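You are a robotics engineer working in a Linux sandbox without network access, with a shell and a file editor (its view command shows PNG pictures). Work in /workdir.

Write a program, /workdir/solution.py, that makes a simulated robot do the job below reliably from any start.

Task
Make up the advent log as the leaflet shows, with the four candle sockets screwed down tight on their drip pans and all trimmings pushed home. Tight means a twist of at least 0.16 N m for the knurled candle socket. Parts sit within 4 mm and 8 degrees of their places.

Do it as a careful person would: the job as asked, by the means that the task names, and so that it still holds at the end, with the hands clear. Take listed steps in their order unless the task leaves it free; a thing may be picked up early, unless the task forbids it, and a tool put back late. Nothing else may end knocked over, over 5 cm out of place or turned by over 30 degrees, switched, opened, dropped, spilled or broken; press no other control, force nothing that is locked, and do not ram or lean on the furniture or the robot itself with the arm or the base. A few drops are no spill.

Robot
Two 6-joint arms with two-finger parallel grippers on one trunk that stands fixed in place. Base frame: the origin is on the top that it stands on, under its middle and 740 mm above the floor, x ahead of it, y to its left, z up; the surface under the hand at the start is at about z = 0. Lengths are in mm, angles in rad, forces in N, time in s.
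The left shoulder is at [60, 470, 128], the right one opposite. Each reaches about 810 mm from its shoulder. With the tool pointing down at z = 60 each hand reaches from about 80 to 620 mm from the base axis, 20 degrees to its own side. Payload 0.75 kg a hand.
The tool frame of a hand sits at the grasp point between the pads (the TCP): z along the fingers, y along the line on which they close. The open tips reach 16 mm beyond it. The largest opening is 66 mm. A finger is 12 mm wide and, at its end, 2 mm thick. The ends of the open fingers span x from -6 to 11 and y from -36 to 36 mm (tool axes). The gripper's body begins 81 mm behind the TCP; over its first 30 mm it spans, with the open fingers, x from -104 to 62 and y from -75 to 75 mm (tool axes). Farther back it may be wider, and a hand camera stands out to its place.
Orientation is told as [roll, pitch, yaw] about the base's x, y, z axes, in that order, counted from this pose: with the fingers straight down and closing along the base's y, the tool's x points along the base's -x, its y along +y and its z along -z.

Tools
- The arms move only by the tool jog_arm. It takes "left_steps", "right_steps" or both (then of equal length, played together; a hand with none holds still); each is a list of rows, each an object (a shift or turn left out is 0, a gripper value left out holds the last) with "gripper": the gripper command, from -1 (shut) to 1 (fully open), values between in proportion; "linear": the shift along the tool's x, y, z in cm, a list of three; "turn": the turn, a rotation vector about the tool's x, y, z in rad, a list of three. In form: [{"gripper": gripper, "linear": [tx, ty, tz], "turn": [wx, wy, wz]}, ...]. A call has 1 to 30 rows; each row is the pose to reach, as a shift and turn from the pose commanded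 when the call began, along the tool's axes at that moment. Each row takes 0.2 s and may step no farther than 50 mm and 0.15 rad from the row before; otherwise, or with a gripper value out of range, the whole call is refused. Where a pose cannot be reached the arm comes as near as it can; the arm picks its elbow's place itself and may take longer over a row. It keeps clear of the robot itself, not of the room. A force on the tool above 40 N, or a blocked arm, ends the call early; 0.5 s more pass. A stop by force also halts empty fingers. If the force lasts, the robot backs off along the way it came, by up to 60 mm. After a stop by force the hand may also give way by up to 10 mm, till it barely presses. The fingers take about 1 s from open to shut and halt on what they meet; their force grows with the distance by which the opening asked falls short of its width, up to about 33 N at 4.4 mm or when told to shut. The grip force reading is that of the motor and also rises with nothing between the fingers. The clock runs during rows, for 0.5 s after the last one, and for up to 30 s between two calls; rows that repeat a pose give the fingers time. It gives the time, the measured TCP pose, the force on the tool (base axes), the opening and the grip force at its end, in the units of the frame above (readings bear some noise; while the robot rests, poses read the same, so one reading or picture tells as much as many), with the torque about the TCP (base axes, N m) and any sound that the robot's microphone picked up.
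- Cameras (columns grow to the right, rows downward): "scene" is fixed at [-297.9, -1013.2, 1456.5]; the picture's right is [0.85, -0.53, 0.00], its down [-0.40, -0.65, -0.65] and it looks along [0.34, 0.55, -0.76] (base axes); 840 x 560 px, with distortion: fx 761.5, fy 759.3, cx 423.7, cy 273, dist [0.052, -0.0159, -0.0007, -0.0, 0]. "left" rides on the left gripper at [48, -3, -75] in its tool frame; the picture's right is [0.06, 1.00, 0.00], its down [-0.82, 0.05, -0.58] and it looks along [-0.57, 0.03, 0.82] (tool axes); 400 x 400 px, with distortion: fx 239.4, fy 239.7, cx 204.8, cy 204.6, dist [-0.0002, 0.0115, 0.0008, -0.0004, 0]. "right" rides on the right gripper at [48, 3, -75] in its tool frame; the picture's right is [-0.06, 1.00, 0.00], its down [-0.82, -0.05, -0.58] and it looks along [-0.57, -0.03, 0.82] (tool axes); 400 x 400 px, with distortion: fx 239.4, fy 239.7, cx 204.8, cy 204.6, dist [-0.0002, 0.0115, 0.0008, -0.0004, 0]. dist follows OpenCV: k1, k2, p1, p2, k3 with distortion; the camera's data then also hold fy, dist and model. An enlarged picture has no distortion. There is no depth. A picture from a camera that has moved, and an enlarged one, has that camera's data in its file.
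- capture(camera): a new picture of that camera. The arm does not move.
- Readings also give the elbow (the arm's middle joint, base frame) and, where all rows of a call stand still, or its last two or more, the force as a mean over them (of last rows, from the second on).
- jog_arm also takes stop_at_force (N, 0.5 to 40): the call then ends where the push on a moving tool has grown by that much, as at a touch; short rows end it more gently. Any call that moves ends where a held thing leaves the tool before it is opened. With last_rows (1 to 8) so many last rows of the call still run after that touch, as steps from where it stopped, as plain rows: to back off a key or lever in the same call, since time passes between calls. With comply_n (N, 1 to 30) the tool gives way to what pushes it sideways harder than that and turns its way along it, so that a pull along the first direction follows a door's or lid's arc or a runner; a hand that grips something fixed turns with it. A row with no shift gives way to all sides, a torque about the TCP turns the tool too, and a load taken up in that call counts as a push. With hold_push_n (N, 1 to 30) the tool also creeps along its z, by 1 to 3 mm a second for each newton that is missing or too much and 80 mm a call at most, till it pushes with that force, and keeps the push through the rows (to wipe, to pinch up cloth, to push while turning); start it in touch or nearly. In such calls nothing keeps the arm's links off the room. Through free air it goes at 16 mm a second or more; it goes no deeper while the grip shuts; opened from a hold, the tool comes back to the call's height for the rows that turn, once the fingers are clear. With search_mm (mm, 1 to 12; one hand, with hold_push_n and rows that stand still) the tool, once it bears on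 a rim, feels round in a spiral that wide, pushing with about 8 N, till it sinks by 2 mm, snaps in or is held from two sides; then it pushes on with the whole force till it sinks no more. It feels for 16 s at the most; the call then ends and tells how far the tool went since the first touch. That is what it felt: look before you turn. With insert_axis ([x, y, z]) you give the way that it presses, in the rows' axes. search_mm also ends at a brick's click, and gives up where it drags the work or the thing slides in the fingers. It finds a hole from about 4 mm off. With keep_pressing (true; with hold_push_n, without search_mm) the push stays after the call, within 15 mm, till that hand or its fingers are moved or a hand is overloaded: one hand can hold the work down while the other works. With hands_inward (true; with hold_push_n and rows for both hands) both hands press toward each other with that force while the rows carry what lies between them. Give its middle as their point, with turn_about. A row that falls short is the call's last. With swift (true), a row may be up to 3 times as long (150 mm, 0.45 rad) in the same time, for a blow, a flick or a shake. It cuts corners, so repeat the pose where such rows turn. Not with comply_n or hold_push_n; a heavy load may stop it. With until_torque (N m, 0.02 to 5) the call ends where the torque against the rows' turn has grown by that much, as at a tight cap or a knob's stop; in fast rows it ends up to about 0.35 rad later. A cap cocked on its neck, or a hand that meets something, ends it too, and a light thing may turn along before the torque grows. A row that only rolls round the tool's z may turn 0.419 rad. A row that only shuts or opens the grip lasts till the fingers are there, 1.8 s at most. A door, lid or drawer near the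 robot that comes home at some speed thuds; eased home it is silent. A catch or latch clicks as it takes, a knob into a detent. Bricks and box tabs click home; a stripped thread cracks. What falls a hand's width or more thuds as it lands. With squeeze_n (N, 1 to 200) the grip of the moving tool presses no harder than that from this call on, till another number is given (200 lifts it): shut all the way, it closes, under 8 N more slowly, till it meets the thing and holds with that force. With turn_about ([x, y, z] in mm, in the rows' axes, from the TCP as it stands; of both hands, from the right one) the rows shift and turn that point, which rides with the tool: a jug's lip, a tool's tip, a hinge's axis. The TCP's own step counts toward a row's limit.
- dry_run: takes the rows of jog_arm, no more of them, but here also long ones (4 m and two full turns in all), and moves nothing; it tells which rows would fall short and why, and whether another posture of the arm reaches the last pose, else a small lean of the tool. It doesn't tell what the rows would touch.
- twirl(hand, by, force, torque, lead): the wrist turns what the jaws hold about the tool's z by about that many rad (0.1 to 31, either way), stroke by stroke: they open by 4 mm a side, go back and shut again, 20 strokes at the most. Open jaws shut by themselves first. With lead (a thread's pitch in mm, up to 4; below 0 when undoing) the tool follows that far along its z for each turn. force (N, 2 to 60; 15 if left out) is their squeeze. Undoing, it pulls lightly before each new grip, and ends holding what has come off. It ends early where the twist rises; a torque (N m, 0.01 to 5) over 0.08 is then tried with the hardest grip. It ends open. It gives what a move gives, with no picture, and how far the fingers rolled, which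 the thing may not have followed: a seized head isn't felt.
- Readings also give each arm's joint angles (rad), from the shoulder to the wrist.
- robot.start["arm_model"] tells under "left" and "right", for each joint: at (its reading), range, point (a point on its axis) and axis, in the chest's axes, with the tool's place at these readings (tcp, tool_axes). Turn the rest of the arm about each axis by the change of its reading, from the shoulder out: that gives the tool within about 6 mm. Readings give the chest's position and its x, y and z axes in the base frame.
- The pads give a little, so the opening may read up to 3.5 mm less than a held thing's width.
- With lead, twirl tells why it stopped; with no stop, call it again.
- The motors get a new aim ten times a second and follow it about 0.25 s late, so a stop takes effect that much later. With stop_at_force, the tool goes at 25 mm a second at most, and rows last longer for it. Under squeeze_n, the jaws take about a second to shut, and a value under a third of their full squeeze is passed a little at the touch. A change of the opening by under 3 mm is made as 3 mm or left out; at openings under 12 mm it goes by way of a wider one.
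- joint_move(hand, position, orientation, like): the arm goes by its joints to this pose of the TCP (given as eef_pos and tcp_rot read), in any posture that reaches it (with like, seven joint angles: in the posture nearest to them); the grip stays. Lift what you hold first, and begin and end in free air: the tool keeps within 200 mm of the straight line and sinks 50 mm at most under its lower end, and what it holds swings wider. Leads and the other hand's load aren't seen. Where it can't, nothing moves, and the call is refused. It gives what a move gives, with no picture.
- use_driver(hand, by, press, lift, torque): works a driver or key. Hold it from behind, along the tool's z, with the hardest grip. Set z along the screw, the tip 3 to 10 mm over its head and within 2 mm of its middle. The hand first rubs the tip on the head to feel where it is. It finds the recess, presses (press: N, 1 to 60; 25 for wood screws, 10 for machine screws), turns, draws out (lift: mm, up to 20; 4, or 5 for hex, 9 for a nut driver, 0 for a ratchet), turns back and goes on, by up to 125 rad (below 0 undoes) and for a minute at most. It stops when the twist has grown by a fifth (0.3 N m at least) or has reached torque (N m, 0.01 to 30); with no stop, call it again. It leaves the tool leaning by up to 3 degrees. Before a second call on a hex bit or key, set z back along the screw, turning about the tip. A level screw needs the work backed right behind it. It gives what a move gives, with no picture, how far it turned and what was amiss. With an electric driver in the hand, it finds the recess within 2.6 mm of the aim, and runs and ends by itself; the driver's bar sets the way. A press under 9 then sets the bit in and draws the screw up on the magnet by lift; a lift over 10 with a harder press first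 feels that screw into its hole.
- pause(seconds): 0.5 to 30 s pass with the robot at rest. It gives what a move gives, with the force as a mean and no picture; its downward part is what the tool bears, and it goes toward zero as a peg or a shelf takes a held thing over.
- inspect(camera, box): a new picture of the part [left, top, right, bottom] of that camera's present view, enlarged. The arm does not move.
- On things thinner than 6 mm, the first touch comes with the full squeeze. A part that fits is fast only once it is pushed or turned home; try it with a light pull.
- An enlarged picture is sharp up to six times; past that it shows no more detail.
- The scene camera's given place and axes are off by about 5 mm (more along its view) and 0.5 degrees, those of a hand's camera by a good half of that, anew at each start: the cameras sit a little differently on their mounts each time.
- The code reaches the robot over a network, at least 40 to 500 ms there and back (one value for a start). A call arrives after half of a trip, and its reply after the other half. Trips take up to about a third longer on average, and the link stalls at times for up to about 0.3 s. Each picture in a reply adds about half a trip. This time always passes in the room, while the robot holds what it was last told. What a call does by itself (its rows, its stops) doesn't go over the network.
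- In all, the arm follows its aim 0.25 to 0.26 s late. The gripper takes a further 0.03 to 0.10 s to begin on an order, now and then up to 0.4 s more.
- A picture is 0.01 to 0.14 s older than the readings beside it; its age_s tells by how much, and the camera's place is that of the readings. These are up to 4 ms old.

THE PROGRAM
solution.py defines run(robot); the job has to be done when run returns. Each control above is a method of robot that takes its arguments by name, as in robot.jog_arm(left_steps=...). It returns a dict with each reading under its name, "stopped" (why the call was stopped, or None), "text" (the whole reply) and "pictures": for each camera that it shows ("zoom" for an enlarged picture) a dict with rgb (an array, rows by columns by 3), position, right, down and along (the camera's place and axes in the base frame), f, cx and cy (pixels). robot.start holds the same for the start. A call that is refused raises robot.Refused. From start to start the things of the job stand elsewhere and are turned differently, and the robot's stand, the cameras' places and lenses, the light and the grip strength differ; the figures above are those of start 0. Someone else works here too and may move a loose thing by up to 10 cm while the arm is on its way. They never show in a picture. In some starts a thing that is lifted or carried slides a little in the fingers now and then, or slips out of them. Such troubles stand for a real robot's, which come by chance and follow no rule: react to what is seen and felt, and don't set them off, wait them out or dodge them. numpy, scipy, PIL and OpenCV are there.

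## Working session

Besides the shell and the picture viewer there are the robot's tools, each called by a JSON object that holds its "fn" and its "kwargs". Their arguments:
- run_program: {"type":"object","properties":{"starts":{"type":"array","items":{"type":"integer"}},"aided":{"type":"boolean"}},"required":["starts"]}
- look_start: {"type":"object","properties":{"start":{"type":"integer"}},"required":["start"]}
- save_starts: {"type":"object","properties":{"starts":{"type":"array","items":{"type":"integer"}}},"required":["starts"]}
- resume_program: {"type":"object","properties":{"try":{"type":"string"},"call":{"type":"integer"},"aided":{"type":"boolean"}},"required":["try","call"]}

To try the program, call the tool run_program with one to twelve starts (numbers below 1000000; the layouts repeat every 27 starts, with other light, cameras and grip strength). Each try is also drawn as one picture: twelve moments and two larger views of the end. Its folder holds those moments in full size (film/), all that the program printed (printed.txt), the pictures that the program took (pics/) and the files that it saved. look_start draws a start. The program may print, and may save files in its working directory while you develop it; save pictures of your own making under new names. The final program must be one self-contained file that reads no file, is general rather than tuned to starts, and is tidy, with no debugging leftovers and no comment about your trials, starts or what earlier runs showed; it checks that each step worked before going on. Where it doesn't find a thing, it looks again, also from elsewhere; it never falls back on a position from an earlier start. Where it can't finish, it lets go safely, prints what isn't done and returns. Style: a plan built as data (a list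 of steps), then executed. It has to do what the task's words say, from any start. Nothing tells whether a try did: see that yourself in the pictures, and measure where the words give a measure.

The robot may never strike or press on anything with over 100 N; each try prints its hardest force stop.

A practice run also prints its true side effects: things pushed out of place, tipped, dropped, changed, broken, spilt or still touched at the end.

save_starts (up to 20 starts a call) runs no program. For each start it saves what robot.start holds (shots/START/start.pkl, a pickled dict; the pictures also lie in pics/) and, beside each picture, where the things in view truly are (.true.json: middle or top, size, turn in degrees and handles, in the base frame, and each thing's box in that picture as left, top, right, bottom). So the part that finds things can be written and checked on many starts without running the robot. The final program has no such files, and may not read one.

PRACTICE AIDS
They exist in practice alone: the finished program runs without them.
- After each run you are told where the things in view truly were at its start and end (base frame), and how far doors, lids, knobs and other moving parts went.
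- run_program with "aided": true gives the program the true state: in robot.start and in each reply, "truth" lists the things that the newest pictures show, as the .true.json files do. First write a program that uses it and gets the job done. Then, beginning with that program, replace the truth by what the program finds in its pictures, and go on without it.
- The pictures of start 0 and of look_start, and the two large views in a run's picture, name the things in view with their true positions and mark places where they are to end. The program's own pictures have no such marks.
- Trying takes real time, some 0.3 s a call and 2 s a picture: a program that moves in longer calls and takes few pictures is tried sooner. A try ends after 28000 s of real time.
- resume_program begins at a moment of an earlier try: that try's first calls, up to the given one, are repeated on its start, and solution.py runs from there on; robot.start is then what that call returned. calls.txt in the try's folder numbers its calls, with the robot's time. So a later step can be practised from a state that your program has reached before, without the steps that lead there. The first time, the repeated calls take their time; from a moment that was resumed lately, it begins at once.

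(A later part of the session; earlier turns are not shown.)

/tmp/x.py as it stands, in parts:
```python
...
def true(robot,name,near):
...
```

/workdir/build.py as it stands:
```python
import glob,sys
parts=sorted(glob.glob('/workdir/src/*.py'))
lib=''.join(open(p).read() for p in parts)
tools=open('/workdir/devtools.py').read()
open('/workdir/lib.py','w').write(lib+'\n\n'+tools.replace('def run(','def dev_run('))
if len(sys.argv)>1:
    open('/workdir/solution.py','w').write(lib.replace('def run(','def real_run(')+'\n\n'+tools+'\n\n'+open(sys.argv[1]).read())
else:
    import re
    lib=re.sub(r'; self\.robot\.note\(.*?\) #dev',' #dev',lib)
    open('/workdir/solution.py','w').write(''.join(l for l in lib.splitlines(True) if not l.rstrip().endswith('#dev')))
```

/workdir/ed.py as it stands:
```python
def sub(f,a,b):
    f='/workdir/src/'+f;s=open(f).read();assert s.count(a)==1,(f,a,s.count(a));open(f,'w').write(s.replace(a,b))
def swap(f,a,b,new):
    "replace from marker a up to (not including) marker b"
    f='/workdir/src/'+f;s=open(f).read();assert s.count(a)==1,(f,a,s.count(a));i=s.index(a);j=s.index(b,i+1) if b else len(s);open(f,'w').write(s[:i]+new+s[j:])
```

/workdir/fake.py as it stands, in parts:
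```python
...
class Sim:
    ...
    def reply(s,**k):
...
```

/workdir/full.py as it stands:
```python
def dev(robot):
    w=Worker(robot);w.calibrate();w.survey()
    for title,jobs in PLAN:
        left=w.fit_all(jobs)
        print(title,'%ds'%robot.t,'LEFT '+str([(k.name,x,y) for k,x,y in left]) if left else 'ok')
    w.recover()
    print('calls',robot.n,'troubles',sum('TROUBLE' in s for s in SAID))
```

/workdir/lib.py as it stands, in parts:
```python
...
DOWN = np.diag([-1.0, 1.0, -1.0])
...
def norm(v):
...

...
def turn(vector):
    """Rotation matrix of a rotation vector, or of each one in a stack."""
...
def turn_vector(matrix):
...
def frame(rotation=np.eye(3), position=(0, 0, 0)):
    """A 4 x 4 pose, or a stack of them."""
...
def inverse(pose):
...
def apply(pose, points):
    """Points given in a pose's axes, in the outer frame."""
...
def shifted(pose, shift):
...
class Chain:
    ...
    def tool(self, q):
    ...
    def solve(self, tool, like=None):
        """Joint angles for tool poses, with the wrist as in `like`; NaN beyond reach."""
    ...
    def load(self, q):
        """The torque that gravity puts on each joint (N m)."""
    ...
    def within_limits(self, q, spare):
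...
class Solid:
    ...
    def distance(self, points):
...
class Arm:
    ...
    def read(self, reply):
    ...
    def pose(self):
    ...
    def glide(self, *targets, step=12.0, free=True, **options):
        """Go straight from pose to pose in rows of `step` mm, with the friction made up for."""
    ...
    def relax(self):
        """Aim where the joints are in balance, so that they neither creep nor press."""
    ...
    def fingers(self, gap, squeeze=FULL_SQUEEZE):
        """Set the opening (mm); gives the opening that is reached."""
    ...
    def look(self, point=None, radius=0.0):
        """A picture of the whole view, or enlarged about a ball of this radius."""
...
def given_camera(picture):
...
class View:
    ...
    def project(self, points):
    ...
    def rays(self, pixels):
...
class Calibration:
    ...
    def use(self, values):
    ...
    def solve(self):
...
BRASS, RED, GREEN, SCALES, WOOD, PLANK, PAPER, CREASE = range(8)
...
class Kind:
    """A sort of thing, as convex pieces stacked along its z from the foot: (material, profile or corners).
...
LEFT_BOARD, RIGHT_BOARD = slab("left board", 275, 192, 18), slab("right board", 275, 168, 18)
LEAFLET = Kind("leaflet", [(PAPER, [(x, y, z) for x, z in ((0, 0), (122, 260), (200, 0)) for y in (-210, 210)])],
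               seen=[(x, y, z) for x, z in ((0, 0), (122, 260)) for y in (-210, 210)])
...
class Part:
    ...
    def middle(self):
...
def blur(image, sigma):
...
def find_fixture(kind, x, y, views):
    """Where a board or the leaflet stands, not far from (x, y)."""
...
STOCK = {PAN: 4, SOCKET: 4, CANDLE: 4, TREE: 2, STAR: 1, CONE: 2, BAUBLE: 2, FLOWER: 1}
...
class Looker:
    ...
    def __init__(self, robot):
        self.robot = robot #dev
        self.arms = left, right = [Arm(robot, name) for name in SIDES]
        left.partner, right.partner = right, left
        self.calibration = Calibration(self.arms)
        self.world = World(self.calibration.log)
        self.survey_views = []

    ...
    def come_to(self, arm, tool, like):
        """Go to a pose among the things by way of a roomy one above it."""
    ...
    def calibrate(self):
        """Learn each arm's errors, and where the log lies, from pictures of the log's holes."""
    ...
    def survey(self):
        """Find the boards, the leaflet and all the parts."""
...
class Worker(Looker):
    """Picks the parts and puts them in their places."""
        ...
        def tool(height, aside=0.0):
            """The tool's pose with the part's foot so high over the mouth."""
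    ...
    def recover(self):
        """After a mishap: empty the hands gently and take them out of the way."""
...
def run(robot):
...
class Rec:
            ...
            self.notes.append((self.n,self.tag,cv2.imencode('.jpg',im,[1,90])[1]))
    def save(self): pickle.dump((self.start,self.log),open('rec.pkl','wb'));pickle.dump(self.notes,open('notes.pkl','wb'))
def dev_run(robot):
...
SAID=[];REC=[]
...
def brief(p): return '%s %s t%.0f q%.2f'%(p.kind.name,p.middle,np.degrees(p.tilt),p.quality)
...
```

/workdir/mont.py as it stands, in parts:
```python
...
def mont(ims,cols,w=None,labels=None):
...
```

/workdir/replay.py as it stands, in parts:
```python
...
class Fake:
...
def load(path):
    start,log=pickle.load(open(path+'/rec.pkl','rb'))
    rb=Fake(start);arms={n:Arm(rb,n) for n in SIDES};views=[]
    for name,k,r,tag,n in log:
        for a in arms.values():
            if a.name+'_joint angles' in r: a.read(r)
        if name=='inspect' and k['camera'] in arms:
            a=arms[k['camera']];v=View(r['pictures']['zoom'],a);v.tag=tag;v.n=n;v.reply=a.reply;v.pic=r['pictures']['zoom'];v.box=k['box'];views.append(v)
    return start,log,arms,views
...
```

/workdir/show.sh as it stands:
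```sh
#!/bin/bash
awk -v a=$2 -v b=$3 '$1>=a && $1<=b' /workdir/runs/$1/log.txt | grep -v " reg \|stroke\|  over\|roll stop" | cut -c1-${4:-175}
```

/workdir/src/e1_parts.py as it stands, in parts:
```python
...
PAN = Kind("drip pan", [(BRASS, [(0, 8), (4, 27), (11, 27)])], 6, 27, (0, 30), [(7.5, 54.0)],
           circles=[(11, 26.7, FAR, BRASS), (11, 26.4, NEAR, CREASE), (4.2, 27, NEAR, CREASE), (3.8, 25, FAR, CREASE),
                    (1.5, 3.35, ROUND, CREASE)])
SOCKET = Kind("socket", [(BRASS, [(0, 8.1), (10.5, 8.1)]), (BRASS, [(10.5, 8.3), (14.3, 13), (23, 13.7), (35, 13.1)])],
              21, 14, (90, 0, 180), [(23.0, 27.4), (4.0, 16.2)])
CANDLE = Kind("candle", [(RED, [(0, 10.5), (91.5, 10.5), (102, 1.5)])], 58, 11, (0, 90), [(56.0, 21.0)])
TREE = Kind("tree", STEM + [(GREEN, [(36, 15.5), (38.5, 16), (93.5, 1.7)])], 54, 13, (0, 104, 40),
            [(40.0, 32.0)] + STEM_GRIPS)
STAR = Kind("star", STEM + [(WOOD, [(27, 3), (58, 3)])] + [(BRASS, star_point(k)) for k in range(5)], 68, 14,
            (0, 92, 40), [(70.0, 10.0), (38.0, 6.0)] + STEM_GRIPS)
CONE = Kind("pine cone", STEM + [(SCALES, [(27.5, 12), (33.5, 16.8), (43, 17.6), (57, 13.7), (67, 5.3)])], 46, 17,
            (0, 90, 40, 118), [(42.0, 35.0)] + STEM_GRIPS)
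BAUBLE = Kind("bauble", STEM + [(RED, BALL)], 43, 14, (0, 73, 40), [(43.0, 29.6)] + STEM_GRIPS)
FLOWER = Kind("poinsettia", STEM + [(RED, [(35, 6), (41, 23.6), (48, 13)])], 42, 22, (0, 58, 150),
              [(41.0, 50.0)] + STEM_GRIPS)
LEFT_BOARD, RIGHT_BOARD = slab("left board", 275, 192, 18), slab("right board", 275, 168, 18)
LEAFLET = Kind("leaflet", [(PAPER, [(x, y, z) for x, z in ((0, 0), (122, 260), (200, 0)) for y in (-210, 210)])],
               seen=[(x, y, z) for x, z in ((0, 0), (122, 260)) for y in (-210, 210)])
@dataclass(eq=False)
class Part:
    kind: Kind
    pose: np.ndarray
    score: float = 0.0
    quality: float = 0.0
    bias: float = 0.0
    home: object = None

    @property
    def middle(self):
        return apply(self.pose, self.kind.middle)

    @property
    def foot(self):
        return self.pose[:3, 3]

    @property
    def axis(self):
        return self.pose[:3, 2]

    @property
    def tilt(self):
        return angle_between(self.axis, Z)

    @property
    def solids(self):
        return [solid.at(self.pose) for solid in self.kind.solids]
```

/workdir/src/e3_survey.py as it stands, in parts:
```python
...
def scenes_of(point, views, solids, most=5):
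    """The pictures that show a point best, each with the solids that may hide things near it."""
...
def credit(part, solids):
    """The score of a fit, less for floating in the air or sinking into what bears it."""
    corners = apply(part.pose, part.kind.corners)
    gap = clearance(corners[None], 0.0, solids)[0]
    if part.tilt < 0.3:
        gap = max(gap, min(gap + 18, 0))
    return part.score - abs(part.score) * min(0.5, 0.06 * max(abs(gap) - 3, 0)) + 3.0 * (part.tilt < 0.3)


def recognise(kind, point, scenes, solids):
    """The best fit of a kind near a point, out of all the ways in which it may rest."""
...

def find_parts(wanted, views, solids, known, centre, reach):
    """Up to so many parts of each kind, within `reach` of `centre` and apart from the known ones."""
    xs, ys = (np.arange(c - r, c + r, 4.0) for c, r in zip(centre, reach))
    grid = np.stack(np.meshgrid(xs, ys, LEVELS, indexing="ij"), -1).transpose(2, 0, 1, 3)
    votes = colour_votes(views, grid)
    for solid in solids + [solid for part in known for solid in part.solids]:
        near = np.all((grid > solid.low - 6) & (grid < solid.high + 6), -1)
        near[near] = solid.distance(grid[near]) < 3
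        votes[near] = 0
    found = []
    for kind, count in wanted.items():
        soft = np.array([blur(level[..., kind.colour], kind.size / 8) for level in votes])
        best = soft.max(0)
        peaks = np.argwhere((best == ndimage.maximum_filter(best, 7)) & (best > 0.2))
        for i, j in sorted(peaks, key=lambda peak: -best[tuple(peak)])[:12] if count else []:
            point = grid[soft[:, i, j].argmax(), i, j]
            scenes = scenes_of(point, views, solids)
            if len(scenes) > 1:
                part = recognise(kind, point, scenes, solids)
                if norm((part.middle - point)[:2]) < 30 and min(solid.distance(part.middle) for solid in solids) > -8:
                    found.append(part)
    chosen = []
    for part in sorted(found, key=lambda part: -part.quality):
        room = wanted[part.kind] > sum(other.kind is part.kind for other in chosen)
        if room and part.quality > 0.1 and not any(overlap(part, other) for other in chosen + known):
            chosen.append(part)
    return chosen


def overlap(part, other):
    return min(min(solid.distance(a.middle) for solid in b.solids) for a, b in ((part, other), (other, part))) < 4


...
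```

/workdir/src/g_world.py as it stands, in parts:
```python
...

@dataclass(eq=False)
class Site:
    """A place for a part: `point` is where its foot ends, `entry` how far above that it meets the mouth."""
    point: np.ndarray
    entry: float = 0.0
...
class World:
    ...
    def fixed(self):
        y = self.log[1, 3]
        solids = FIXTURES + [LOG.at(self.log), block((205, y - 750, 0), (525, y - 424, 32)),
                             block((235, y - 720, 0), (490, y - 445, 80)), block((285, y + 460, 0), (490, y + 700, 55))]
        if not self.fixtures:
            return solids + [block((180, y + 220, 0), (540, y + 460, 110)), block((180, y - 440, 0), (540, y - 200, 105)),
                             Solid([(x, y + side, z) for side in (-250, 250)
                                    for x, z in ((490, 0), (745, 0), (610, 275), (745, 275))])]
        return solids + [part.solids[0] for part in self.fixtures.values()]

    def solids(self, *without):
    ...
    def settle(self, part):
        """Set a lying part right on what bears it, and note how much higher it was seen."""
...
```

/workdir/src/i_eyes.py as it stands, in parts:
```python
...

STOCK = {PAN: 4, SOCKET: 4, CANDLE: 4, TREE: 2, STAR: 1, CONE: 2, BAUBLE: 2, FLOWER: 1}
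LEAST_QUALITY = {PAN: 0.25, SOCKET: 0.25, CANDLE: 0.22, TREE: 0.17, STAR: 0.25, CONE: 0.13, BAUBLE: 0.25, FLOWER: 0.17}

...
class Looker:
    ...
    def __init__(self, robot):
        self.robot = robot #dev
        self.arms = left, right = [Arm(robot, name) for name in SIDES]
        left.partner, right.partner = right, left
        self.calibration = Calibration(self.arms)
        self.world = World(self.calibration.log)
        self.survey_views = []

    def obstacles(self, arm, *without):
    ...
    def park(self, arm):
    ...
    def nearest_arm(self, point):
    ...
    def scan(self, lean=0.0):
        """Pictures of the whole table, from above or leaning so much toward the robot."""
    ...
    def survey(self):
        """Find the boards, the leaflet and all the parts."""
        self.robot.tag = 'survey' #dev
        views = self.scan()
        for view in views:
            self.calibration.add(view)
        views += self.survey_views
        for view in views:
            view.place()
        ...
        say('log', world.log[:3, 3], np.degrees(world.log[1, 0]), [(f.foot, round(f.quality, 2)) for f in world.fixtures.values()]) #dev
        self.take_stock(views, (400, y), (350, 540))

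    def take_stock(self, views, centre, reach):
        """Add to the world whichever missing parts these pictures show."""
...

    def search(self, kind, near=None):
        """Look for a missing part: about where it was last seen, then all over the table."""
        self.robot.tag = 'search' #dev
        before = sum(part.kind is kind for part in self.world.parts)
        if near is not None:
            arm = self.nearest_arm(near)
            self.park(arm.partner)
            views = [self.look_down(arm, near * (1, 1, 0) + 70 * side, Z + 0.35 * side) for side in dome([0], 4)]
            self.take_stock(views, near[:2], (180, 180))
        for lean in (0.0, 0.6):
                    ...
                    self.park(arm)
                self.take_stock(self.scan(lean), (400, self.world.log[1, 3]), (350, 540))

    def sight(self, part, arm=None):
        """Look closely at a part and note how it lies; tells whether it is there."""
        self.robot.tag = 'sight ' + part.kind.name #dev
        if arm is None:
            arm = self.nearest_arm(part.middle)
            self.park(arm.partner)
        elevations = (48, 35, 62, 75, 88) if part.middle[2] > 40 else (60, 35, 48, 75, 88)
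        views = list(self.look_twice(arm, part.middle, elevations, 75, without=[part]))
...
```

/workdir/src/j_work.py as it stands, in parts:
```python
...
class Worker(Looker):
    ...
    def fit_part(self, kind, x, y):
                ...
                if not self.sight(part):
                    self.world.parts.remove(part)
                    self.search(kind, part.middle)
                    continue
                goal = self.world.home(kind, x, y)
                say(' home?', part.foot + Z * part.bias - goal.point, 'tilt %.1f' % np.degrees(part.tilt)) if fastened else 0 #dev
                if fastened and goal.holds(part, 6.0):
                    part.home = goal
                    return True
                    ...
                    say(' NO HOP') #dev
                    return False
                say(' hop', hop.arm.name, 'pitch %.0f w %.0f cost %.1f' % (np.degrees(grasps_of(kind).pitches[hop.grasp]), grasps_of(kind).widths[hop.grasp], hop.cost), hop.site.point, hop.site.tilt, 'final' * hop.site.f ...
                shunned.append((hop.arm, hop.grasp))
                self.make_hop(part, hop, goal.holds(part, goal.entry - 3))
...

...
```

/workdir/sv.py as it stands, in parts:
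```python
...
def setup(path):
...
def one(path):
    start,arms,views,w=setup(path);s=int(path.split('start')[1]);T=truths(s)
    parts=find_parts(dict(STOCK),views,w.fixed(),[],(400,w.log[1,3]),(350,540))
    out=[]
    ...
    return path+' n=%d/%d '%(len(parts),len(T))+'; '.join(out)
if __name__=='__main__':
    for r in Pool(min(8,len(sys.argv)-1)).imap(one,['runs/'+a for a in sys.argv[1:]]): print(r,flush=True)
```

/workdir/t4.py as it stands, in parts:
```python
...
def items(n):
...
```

```bash
cd /workdir && cat >> devtools.py <<'EOF'
SNAPS=[];WORKER=[]
def snap(label):
    if WORKER:
        w=WORKER[0];P=w.world.parts
        SNAPS.append(dict(n=REC[0].n,label=label,log=w.world.log,fix=[f.pose for f in w.world.fixtures.values()],cal=w.calibration.values,
          parts=[(p.kind.name,p.pose.copy(),p.quality,p.bias,bool(p.home)) for p in P],
          arms=[(a.q.copy(),a.gap,P.index(a.held) if a.held in P else None,a.grip,a.grey) for a in w.arms]))
_say=say
def say(*a):
    _say(*a)
    if a and isinstance(a[0],str) and a[0].strip() in('hop','TROUBLE','NO HOP','JOB','observe','RECOVER'): snap(SAID[-1])
EOF
sed -i "s/pickle.dump(self.notes,open('notes.pkl','wb'))/pickle.dump(self.notes,open('notes.pkl','wb'));pickle.dump((self.start,SNAPS),open('snaps.pkl','wb'))/" devtools.py
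python3 - <<'EOF'
from ed import *
sub('i_eyes.py',"        self.robot = robot #dev\n","        self.robot = robot; WORKER[:] = [self] #dev\n")
EOF
cat > rp.py <<'EOF'
"rp.py run...: replay an old run with its own code, to get snapshots"
import sys,pickle,os
from multiprocessing import Pool
def one(run):
    d='/workdir/runs/'+run;src=open(d+'/solution.py').read();tools=open('/workdir/devtools.py').read()
    src=src.replace("self.robot = robot #dev","self.robot = robot; WORKER[:] = [self]")+'\n'+tools[tools.index('SNAPS=[]'):]
    g={'__name__':'m'};import types;m=types.ModuleType('m');sys.modules['m']=m;g=m.__dict__;exec(src,g)
    start,log=pickle.load(open(d+'/rec.pkl','rb'))
    class Tape:
        class Refused(Exception): pass
        i=0
        def __getattr__(s,name):
            def f(**k):
                e=log[s.i];s.i+=1;assert e[0]==name,(e[0],name,s.i)
                if isinstance(e[2],str): raise s.Refused(e[2])
                return e[2]
            return f
    t=Tape();t.start=start;r=g['Rec'](t);r.note=lambda *a:0
    try: g['dev'](r)
    except Exception as e: print(run,'ended',r.n,repr(e)[:100])
    pickle.dump((start,g['SNAPS']),open(d+'/snaps.pkl','wb'))
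Pool(2).map(one,sys.argv[1:],1)
EOF
cat > st.py <<'EOF'
"load a snapshot into the present library"
from replay import *
import lib
KINDS={k.name:k for k in STOCK}
def state(run,n,label=''):
    start,S=pickle.load(open('runs/%s/snaps.pkl'%run,'rb'));s=[x for x in S if x['n']<=n and label in x['label']][-1]
    w=Worker(Fake(start));w.calibration.use(s['cal']);w.world.log=s['log']
    w.world.fixtures={k:Part(k,p) for k,p in zip((LEFT_BOARD,RIGHT_BOARD,LEAFLET),s['fix'])}
    w.world.parts=[Part(KINDS[k],p,0,q,b,h) for k,p,q,b,h in s['parts']]
    for a,(q,gap,held,grip,grey) in zip(w.arms,s['arms']): a.q,a.gap,a.grip,a.grey=q,gap,grip,grey;a.held=None if held is None else w.world.parts[held]
    w.label=s['label'];return w
EOF
python3 build.py full.py; (OMP_NUM_THREADS=1 python3 rp.py 021_start9 021_start0 021_start2 021_start11 021_start4 021_start7 > v/rp.txt 2>&1 &) ; ./show.sh 021_start0 755 900 | head -50
```

```text
755 1525s   pre [0.9 0.4 2. ] q 0.42 bias 1.5
759 1532s   grip miss [1.1 0.1 2.4] gap 30.8 of 32.0 F [ 6.3  1.5 -0.2]
760 1534s   lifted [ 1.1 -0.2 25.6] gap 30.8 F [-1.9 -0.5 -4.8]
761 1537s  TROUBLE the right arm stopped in row 5 (right hand): the held thing left the tool; the commanded pose is now the measured one
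769 1552s  sight tree [ 521.9 -244.    80.8] t104 q0.42 -> tree [ 522.  -243.8   80.8] t40 q-0.26
777 1564s  found tree [ 589.5 -217.3   12.7] t102 q0.36
782 1571s  sight tree [ 589.5 -217.3   12.7] t102 q0.36 -> tree [ 590.6 -217.5   14.2] t103 q0.41
782 1571s  hop right pitch 90 w 15 cost 2.4 [200.   89.3   0. ] 1.8151424220741028 
787 1579s   pre [-2.4 -0.9  1.8] q 0.38 bias 2.0
791 1586s   grip miss [-0.3 -0.1 -0.9] gap 13.6 of 14.8 F [ 1.9  0.7 -0.2]
792 1589s   lifted [ 0.  -0.2 24.4] gap 13.6 F [ 0.5  0.3 -6.4]
806 1613s  sight tree [200.   89.3  12.8] t104 q0.41 -> tree [203.   90.1  12.7] t104 q0.38
806 1613s  hop left pitch 53 w 32 cost 1.0 [428.  109.3  25.3] 0.0 
810 1620s   pre [ 0.2  0.4 -1.5] q 0.42 bias 1.0
814 1627s   grip miss [ 0.8 -0.5 -0.5] gap 30.4 of 32.0 F [-0.4  3.7 -0.8]
815 1629s   lifted [-0.2 -1.6 25.2] gap 30.4 F [ 0.  -3.1 -4.8]
824 1645s   observe tree [430.5 113.6 103.4] t2 q0.32 foot change [ 2.1  0.9 -0.1] axis change 2.6 at [ 1.4  2.5 13.2]
828 1660s   probe [0. 0. 0.] [-0.3  0.  -6.3] F [ 9.9 -5.8 -2.4] gap 30.4
829 1661s   deeper [-0.5  0.2 -9.7] F [ 0.2 -1.   3.4] gap 30.4
835 1669s   observe tree [425.5 107.   83.2] t3 q0.38 foot change [ 0.2 -0.3  2.2] axis change 3.0 at [ 2.4 -0.5 -7.1]
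844 1684s  sight tree [425.1 109.4  79.3] t0 q0.38 -> tree [429.2 110.   71.7] t0 q0.32
844 1684s  hop left pitch 0 w 32 cost 0.2 [425.2 109.4  18.3] 0.0 final
848 1690s   pre [-0.5 -2.3 -0.9] q 0.43 bias 0.0
852 1697s   grip miss [ 0.9 -0.   0.1] gap 29.4 of 32.0 F [-5.   4.4  0. ]
853 1700s   press 8 [ 3.9  1.3 -1.6] F [ 9.5 -5.7 11. ] gap 29.4 
854 1702s   press 15.0 [ 4.   1.1 -1.4] F [ 9.2 -6.5 18.9] gap 29.4 
855 1704s   press 21.1 [ 3.6  1.3 -2.1] F [10.2 -7.2 23.5] gap 29.4 
862 1715s  sight tree [425.2 109.4  72.3] t0 q0.32 -> tree [427.2 108.8  71.3] t0 q0.35
862 1715s  home? [ 2.  -0.6 -1. ] tilt 0.0
862 1715s JOB star 50 0
867 1725s  sight star [ 566.3 -373.1    6.1] t92 q0.21 -> star [ 566.6 -373.1    6.1] t92 q0.40
867 1725s  hop right pitch -75 w 6 cost 1.8 [325.3   9.3  24.9] 0.0 
871 1731s   pre [-0.1  0.3  0.7] q 0.41 bias -0.0
875 1738s   grip miss [-0.2  0.5  1.1] gap 4.5 of 6.0 F [-0.3 -0.1 -0.5]
876 1740s   lifted [ 0.3  0.9 25.2] gap 4.5 F [-1.   0.4 -5.9]
879 1744s REFUSED joint_move it found no way there; nothing moved
887 1760s   observe star [326.4  12.5 116.1] t0 q0.40 foot change [ 0.2  1.4 -0.5] axis change 0.4 at [-1.1  4.  12.1]
890 1772s   probe [0. 0. 0.] [-0.1  0.1 -5.9] F [ -4.4 -10.    4.4] gap 4.5
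891 1774s   deeper [ 0.2  0.5 -9.5] F [-0.1  1.7  3.4] gap 4.5
895 1778s   observe star [327.6   8.8  94.7] t1 q0.31 foot change [-0.2 -0.7  0.3] axis change 0.5 at [-0.   0.1 -9.3]
```

```bash
cd /workdir && cat > /tmp/p.py <<'EOF'
from sv import *
ims=[];names=[]
for run in ('021_start11','021_start0'):
    start,arms,views,w=setup('runs/'+run);L=w.fixtures[LEAFLET];print(L.pose[:3,3],np.degrees(L.pose[1,0]));pt=apply(L.pose,(130,-210,40))
    vs=[v for v in views if v.pose[1,3]<pt[1]-20 and np.all((v.project(pt)>30)&(v.project(pt)<370))]
    vs=sorted(vs,key=lambda v:v.pose[1,3])[:3]
    for v in vs:
        im=cv2.resize(np.ascontiguousarray(v.rgb[...,::-1]),None,fx=1.25,fy=1.25)
        C=apply(L.pose,[(0,-210,0),(122,-210,260),(200,-210,0)])
        for a,b in((0,1),(1,2),(2,0)):
            for q in v.project(np.linspace(C[a],C[b],25)): cv2.circle(im,np.round(q*1.25).astype(int),1,(0,255,0),-1)
        ims.append(im);names.append(str(v.pose[:3,3].round()))
cv2.imwrite('v/a.png',mont(ims,3,500,names))
EOF
python3 - < /tmp/p.py; python3 - <<'EOF'
import json,glob
for f in glob.glob('/workdir/shots/0/pics/*scene*.true.json'):
    d=json.load(open(f));print([t['name'] for t in (d if isinstance(d,list) else d['things'])][-3:], type(d))
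EOF
```

```text
[546.87   1.37   0.  ] 0.709557668773323
[520.66   9.31   0.  ] 3.9546740989920273
['pink bauble pick', 'pink bauble pick', 'poinsettia pick'] <class 'dict'>
```

View /workdir/v/a.png

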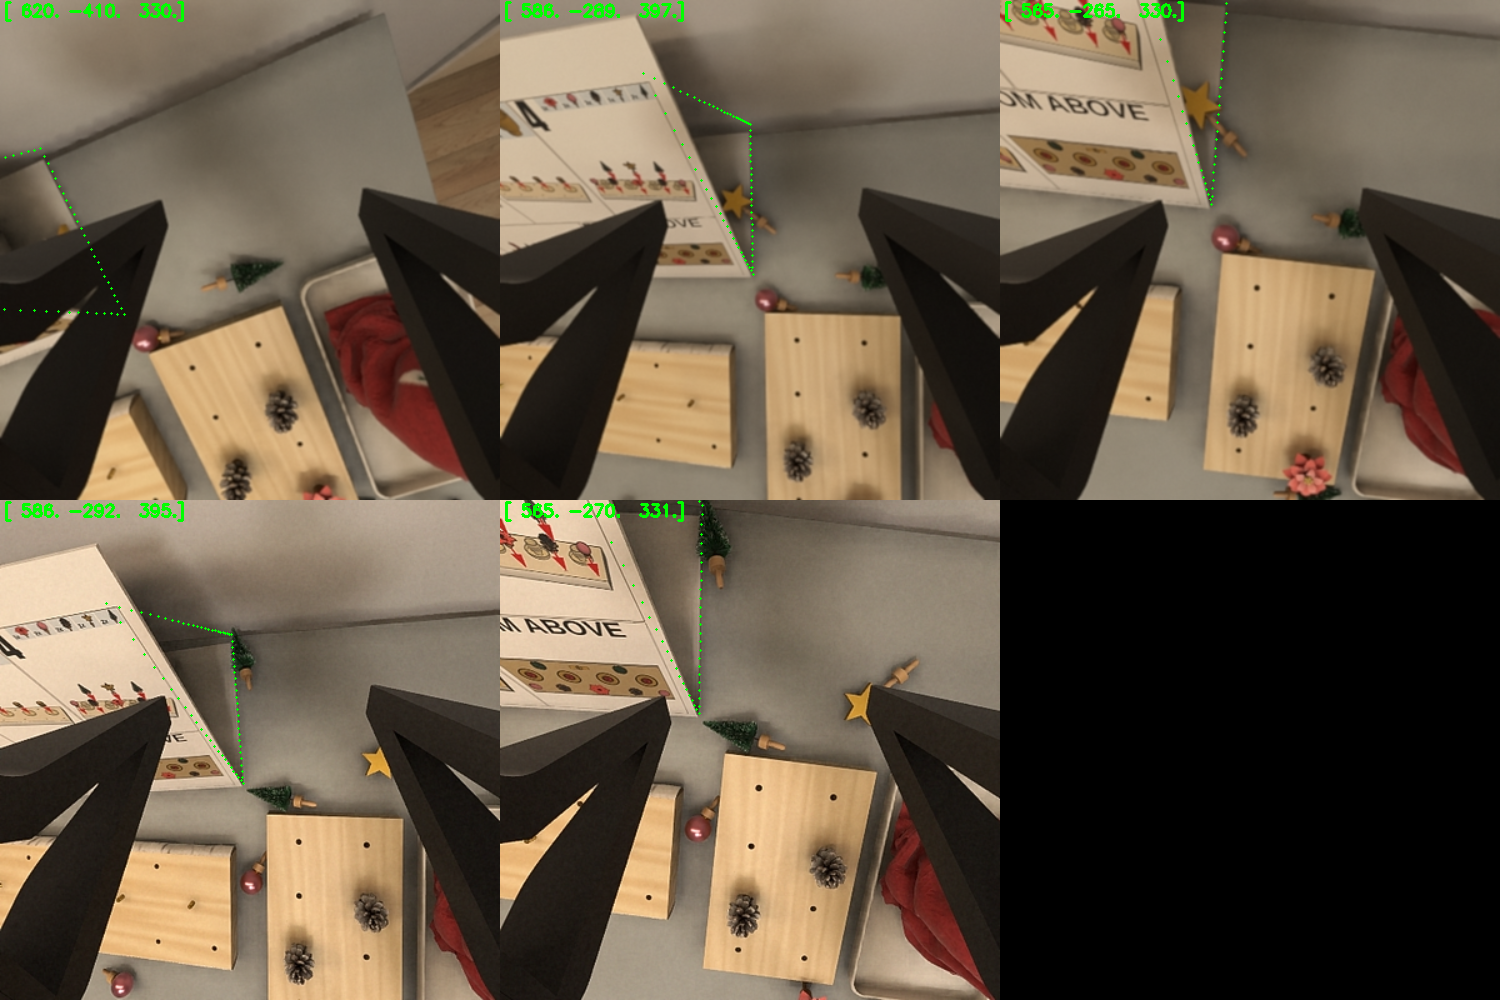

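```bash
cd /workdir && cat > /tmp/p.py <<'EOF'
from sv import *
for run,pos,px in (('021_start11',(586,-289,397),(138,21)),('021_start0',(586,-292,395),(97,45))):
    start,arms,views,w=setup('runs/'+run);L=w.fixtures[LEAFLET]
    v=min(views,key=lambda v:norm(v.pose[:3,3]-pos));e=apply(inverse(L.pose),v.pose[:3,3]);d=v.rays(np.array(px)/1.25)@L.pose[:3,:3]
    for y in(-210,-205,-200): print(e+d*(y-e[1])/d[1])
ims=[]
for s in (0,11):
    st=pickle.load(open('shots/%d/start.pkl'%s,'rb'));p=st['pictures']['scene'];im=np.ascontiguousarray(p['rgb'][...,::-1])
    start,arms,views,w=setup('runs/021_start%d'%s);L=w.fixtures[LEAFLET];C=given_camera(p)
    P=apply(inverse(C),apply(L.pose,[(x,y,z) for x,z in((0,0),(122,260),(140,300),(200,0)) for y in(-210,210)]))
    im=cv2.resize(im,None,fx=2,fy=2,interpolation=cv2.INTER_CUBIC)
    for u in P[:,:2]/P[:,2:]*p['f']+(p['cx'],p['cy']): cv2.circle(im,(u*2).astype(int),3,(0,255,0),-1)
    ims.append(im[:700,750:1450])
cv2.imwrite('v/a.png',np.hstack(ims))
EOF
python3 - < /tmp/p.py
```

```text
[ 144.9  -210.    263.01]
[ 151.65 -205.    254.72]
[ 158.4  -200.    246.43]
[ 148.74 -210.    262.92]
[ 154.23 -205.    255.96]
[ 159.72 -200.    248.99]
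```

View /workdir/v/a.png

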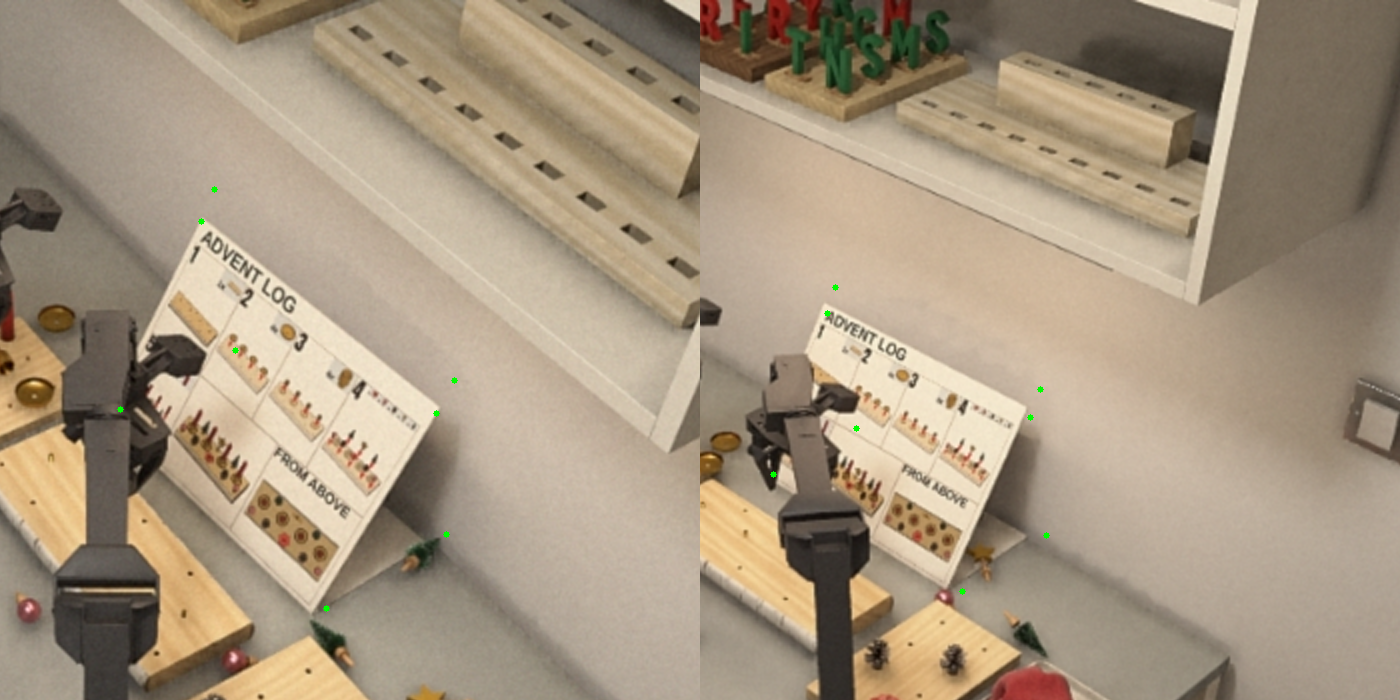

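```bash
cd /workdir && cat > /tmp/p.py <<'EOF'
from sv import *
for run in ('021_start11','021_start0','021_start4'):
    start,arms,views,w=setup('runs/'+run);y=w.log[1,3]
    for top in ((122,260),(135,260),(148.5,258),(140,264)):
        K=Kind("leaflet", [(PAPER, [(x, y, z) for x, z in ((0, 0), top, (200, 0)) for y in (-210, 210)])],seen=[(x, y, z) for x, z in ((0, 0), top) for y in (-210, 210)])
        p=find_fixture(K,528,y,views);print(run,top,p.foot,'%.1f'%np.degrees(p.pose[1,0]),'%.1f %.3f'%(p.score,p.quality))
EOF
python3 - < /tmp/p.py; cat v/rp.txt; ls runs/021*/snaps.pkl
```

```text
021_start11 (122, 260) [546.87   1.37   0.  ] 0.7 71.1 0.215
021_start11 (135, 260) [546.36   1.46   0.  ] 0.8 78.5 0.236
021_start11 (148.5, 258) [546.03   2.03   0.  ] 0.8 88.7 0.264
021_start11 (140, 264) [546.62   1.44   0.  ] 0.7 82.5 0.245
021_start0 (122, 260) [520.66   9.31   0.  ] 4.0 98.6 0.258
021_start0 (135, 260) [520.71   9.28   0.  ] 4.0 108.7 0.280
021_start0 (148.5, 258) [520.74   9.43   0.  ] 4.0 119.4 0.305
021_start0 (140, 264) [521.21   9.38   0.  ] 4.0 110.7 0.287
021_start4 (122, 260) [523.93  37.95   0.  ] 1.0 82.2 0.228
021_start4 (135, 260) [523.66  38.09   0.  ] 1.0 91.5 0.253
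021_start4 (148.5, 258) [523.42  38.94   0.  ] 1.1 101.0 0.277
021_start4 (140, 264) [523.92  38.21   0.  ] 1.0 94.7 0.259ls: cannot access 'runs/021*/snaps.pkl': No such file or directory
```

```bash
cd /workdir && cat > /tmp/e.py <<'EOF'
from ed import *
swap('e1_parts.py','LEAFLET = Kind(','\n\n@dataclass(eq=False)\nclass Part','''CARD = [(x, y, z) for x, z in ((0, 0), (148.5, 258)) for y in (-210, 210)]
LEAFLET = Kind("leaflet", [(PAPER, CARD + [(x + 5, y, z) for x, y, z in CARD]),
                           (PAPER, [(x, y, z) for x, z in ((0, 0), (148.5, 258), (200, 0)) for y in (-120, 120)])], seen=CARD)
''')
sub('e1_parts.py','''class Part:
    kind: Kind''','''class Part:
    """A thing in its pose. It is `sure` once it has been seen from close by, and has a `home` once it is fitted."""
    kind: Kind''')
sub('e1_parts.py',"    home: object = None","    sure: bool = False\n    home: bool = False")
sub('j_work.py',"part.home = goal","part.home = True")
sub('g_world.py',"return solids + [part.solids[0] for part in self.fixtures.values()]","return solids + [solid for part in self.fixtures.values() for solid in part.solids]")
sub('g_world.py',"((490, 0), (745, 0), (610, 275), (745, 275))","((490, 0), (745, 0), (625, 275), (745, 275))")
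sub('e3_survey.py','''    if part.tilt < 0.3:
        gap = max(gap, min(gap + 18, 0))
''','''    if part.tilt < 0.3 and part.kind not in (PAN, SOCKET):
        gap = max(gap, min(gap + 18, part.foot[2], 0))
''')
swap('e3_survey.py','def find_parts(','    xs, ys','''def find_parts(kinds, views, solids, known, centre, reach):
    """Whatever looks like one of these kinds, within `reach` of `centre` and apart from the known parts."""
''')
swap('e3_survey.py','    for kind, count in wanted.items():','def overlap(','''    for kind in kinds:
        soft = np.array([blur(level[..., kind.colour], kind.size / 8) for level in votes])
        best = soft.max(0)
        peaks = np.argwhere((best == ndimage.maximum_filter(best, 7)) & (best > 0.2))
        for i, j in sorted(peaks, key=lambda peak: -best[tuple(peak)])[:14]:
            point = grid[soft[:, i, j].argmax(), i, j]
            scenes = scenes_of(point, views, solids)
            if len(scenes) > 1:
                part = recognise(kind, point, scenes, solids)
                free = min(solid.distance(part.middle) for solid in solids) > -8
                if free and part.quality > 0.1 and norm((part.middle - point)[:2]) < 30:
                    share = credit(part, solids) / part.score
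                    found.append(Part(kind, part.pose, part.score * share, part.quality * min(share, 1)))
    return found


def sift(found, known, refuted):
    """Add to the known parts the best account of each other thing, up to the stock of each kind.

    `refuted` lists parts that a closer look has not borne out.
    """
    def trust(part):
        return 0.4 ** sum(other.kind is part.kind and norm(other.middle - part.middle) < 25 for other in refuted)

    apart, chosen = [], list(known)
    for part in sorted(found, key=lambda part: -part.score * trust(part)):
        if not any(overlap(part, other) for other in apart + known):
            apart.append(part)
    for part in sorted(apart, key=lambda part: -part.quality * trust(part)):
        if sum(other.kind is part.kind for other in chosen) < STOCK[part.kind]:
            chosen.append(part)
    return chosen


''')
sub('i_eyes.py',"STOCK = {PAN: 4, SOCKET: 4, CANDLE: 4, TREE: 2, STAR: 1, CONE: 2, BAUBLE: 2, FLOWER: 1}\n","")
sub('e1_parts.py',"LEFT_BOARD, RIGHT_BOARD =","STOCK = {PAN: 4, SOCKET: 4, CANDLE: 4, TREE: 2, STAR: 1, CONE: 2, BAUBLE: 2, FLOWER: 1}\nLEFT_BOARD, RIGHT_BOARD =")
sub('i_eyes.py',"        self.survey_views = []\n","        self.survey_views, self.refuted = [], []\n")
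sub('i_eyes.py',"self.take_stock(views, (400, y), (350, 540))","self.take_stock(STOCK, views, (400, y), (350, 540))")
swap('i_eyes.py','    def take_stock(','    def search(','''    def take_stock(self, kinds, views, centre, reach):
        """Add to the world whichever missing parts of these kinds the pictures show."""
        world = self.world
        known = [part for part in world.parts if part.sure]
        found = find_parts(kinds, views, world.fixed(), known, centre, reach)
        for part in found:
            world.settle(part)
        world.parts = sift(found + [part for part in world.parts if not part.sure], known, self.refuted)
        [say(' found', brief(part), 's%.0f' % part.score) for part in found if part in world.parts] #dev

''')
sub('i_eyes.py','''        before = sum(part.kind is kind for part in self.world.parts)
''','''        before = sum(part.kind is kind for part in self.world.parts)
        kinds = [other for other in STOCK if other.colour == kind.colour
                 and sum(part.sure and part.kind is other for part in self.world.parts) < STOCK[other]]
''')
sub('i_eyes.py',"self.take_stock(views, near[:2], (180, 180))","self.take_stock(kinds, views, near[:2], (180, 180))")
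sub('i_eyes.py',"self.take_stock(self.scan(lean),","self.take_stock(kinds, self.scan(lean),")
sub('i_eyes.py','''            return False
        part.pose, part.quality = seen.pose, seen.quality
''','''            self.world.parts.remove(part)
            self.refuted += [part] * (not part.sure)
            return False
        part.pose, part.quality, part.sure = seen.pose, seen.quality, True
''')
sub('i_eyes.py','"""Look closely at a part and note how it lies; tells whether it is there."""','"""Look closely at a part and note how it lies, or strike it off; tells whether it is there."""')
sub('j_work.py',"                    self.world.parts.remove(part)\n","")
sub('i_eyes.py',"def sight(self, part, arm=None):","def sight(self, part):")
sub('i_eyes.py','''        if arm is None:
            arm = self.nearest_arm(part.middle)
            self.park(arm.partner)
''','''        arm = self.nearest_arm(part.middle)
        self.park(arm.partner)
''')
EOF
python3 - < /tmp/e.py; sed -i 's/parts=find_parts(dict(STOCK),views,w.fixed(),\[\],(400,w.log\[1,3\]),(350,540))/parts=sift(find_parts(STOCK,views,w.fixed(),[],(400,w.log[1,3]),(350,540)),[],[])/' sv.py; sed -i 's/Part(KINDS\[k\],p,0,q,b,h)/Part(KINDS[k],p,0,q,b,h,h)/' st.py; rm runs/021*/fix.pkl; python3 build.py full.py; time python3 sv.py 021_start{7,9,11}; cat v/rp.txt; ls runs/021*/snaps.pkl
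```

```text
runs/021_start7 n=20/16 extra socket [548.1  326.05  10.67] t86 q0.31; extra socket [492.36 109.11  11.25] t90 q0.29; extra candle [457.67 417.62  66.58] t0 q0.27; extra socket [230.72 514.09   9.45] t84 q0.19
runs/021_start9 n=20/16 extra socket [489.58 111.78  11.33] t91 q0.24; extra socket [511.89 491.79   7.75] t84 q0.18; extra socket [198.07 464.07  10.61] t97 q0.16; extra socket [519.56 438.34   9.97] t85 q0.15
runs/021_start11 n=20/16 extra socket [488.05 336.33  28.62] t89 q0.38; extra socket [267.18 146.46   9.63] t88 q0.34; extra tree [ 205.84 -372.78   12.58] t105 q0.29; extra socket [213.29 453.93  11.02] t88 q0.27
runs/021_start0/snaps.pkl
real	1m43.295s
user	2m7.317s
sys	0m1.273s
```

```bash
cd /workdir && cat > d1.py <<'EOF'
def probe(w,robot):
    arm=w.arms[1];w.park(arm);rng=np.random.default_rng(int(w.world.log[0,3]*1000));out=[]
    for gap in (40,):
      arm.fingers(gap);T0=arm.told.tool(arm.aim)
      while len(out)<250:
        az=rng.uniform(-.3,2.0);d=np.array([np.cos(az),np.sin(az),0]);b=rng.uniform(0,7)
        R=turn(np.array([np.cos(b),np.sin(b),0])*rng.uniform(0,1.1))@turn(Z*rng.uniform(0,7))@DOWN
        z=rng.uniform(10,140);T=np.array([frame(R,arm.told.shoulder*(1,1,0)+d*r+Z*z) for r in 290-7*np.arange(29)])
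        q=arm.told.solve(T,np.zeros(6))
        if not arm.told.within_limits(q[:20],.1).all() or np.abs(np.diff(q[:20],axis=0)).max()>.3 or abs(q[0,5])>2.7: continue
        try: r=robot.r.dry_run(right_steps=[{"linear":(s[:3,3]/10).tolist(),"turn":turn_vector(s[:3,:3]).tolist()} for s in inverse(T0)@T])['text']
        except Exception as e: r='ERR '+str(e)
        out.append((gap,T,r))
    pickle.dump(out,open('probe.pkl','wb'))
def flower(w,robot):
    arm=w.arms[1];f=[p for p in w.world.parts if p.kind is FLOWER][0];robot.tag='flower'
    for h,yaw in ((41,0),(41,.31),(41,.63),(34,0),(34,.31),(47,0),(47,.31),(28,0)):
        T=frame(turn(Z*(yaw+.6))@DOWN,f.foot+Z*(h+7));arm.fingers(66)
        w.come_to(arm,shifted(T,Z*40),arm.chain.solve(T));arm.glide(T,step=4.,free=False);arm.relax()
        g=[]
        for s in (3,8,16,200):
            g.append((arm.fingers(0,s),arm.reply['right_gripper_force']))
            if s in(3,200): arm.look(f.middle,45)
        say('flower',h,yaw,g);arm.fingers(66);arm.glide(shifted(T,Z*60));w.sight(f);robot.tag='flower'
def dev(robot):
    w=Worker(robot);w.calibrate();w.survey();bad=[]
    for rounds in range(2):
        for p in list(w.world.parts):
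            try:
                if p in w.world.parts and not p.sure and not w.sight(p): bad.append(brief(p));w.search(p.kind,p.middle)
            except Trouble as e: say(' TROUBLE',brief(p),e);bad.append(str(e));w.recover()
    say('JOB');print(len(w.world.parts),'parts',bad)
    f=[p for p in w.world.parts if p.kind is FLOWER]
    if f and f[0].middle[2]>47 and f[0].middle[1]>-345: flower(w,robot)
    if f and f[0].middle[0]>500: probe(w,robot)
    w.recover()
EOF
python3 build.py d1.py; ls runs/021*/snaps.pkl
```

```text
runs/021_start0/snaps.pkl
```

{"fn": "run_program", "kwargs": {"starts": [1,3,4,5,6,8,10,12,13,14,15,16], "aided": true}}

```text
start 1: the simulator could not run this start; take another

start 3: the simulator could not run this start; take another

start 4: the simulator could not run this start; take another

start 5: the simulator could not run this start; take another

start 6: the simulator could not run this start; take another

start 8: the simulator could not run this start; take another

start 10: the simulator could not run this start; take another

start 12: the simulator could not run this start; take another

start 13: the simulator could not run this start; take another

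start 14: the simulator could not run this start; take another

start 15: the simulator could not run this start; take another

start 16: the simulator could not run this start; take another
```

```bash
cd /workdir; ls runs | tail -4; ls runs/021*/snaps.pkl; cat v/rp.txt; ps aux | grep -c "rp.py"; free -m | head -2; df -h . | tail -1; python3 -c "
import solution; print('imports ok', len(open('solution.py').read()))"
```

```text
022_start4
022_start5
022_start6
022_start8
runs/021_start0/snaps.pkl
runs/021_start11/snaps.pkl
runs/021_start2/snaps.pkl
runs/021_start4/snaps.pkl
runs/021_start9/snaps.pkl
4
               total        used        free      shared  buff/cache   available
Mem:            3984        2101        1942          13         129        1883
/dev/vda        252G  8.0G   74G  10% /
imports ok 103804
```

```bash
cd /workdir && ls -la runs/022_start4 runs/022_start1; cat runs/022_start4/printed.txt 2>/dev/null | head; ps aux --sort=-rss | head -4 | cut -c1-150
```

```text
runs/022_start1:
total 120
drwxr-xr-x  4 agent agent   4096 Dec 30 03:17 .
drwxr-xr-x 68 agent agent   4096 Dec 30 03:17 ..
drwxr-xr-x  2 agent agent   4096 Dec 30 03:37 .link
drwxr-xr-x  2 agent agent   4096 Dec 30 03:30 pics
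-rw-r--r--  1 agent agent      0 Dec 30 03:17 printed.txt
-rw-r--r--  1 agent agent 103804 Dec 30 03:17 solution.py

runs/022_start4:
total 120
drwxr-xr-x  4 agent agent   4096 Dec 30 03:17 .
drwxr-xr-x 68 agent agent   4096 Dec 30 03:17 ..
drwxr-xr-x  2 agent agent   4096 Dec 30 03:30 .link
drwxr-xr-x  2 agent agent   4096 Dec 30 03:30 pics
-rw-r--r--  1 agent agent      0 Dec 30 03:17 printed.txt
-rw-r--r--  1 agent agent 103804 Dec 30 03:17 solution.py
USER       PID %CPU %MEM    VSZ   RSS TTY      STAT START   TIME COMMAND
root         1  0.5  0.3  66100 14036 ?        S<Ll Dec29   2:47 /process_api --firecracker-init --addr 0.0.0.0:2024 --max-ws-buffer-size 32768 --bloc
```

```bash
cd /workdir && pkill -f "rp.py 021" ; sleep 1; free -m | head -2; dmesg 2>/dev/null | grep -i "oom\|killed" | tail -3; ls runs/021_start4/pics | sed -n 1,12p; ls runs/022_start4/pics | tail -2;  python3 tr.py 021_start4 1 8
```

```text
               total        used        free      shared  buff/cache   available
Mem:            3984         342        3572          13         291        3642
000_left.json
000_left.png
000_right.json
000_right.png
000_scene.json
000_scene.png
005_zoom.json
005_zoom.png
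007_zoom.json
007_zoom.png
010_zoom.json
010_zoom.png
106_zoom.json
106_zoom.png
1 joint l 0 [250 469 300] [-0.   -0.52  1.81 -0.    1.85 -0.  ] F [ 6 -1  5] g 66.0  
2 joint r 0 [ 251 -470  301] [-0.   -0.52  1.81 -0.    1.85 -0.  ] F [ 5 -1  4] g 66.0  
3 joint l 0 [376  95 304] [-0.62  0.09  1.43 -0.74  1.15 -1.98] F [-7  7 -4] g 66.0  
4 inspect cal
5 joint l 0 [342 197 256] [-0.51 -0.36  2.15 -0.93  0.67 -2.01] F [ 7 -4  3] g 66.0  
6 inspect cal
7 joint l 0 [294 147 256] [-1.11 -0.14  1.73  0.36  1.16  1.89] F [-3  7 -5] g 66.0  
8 inspect cal
```

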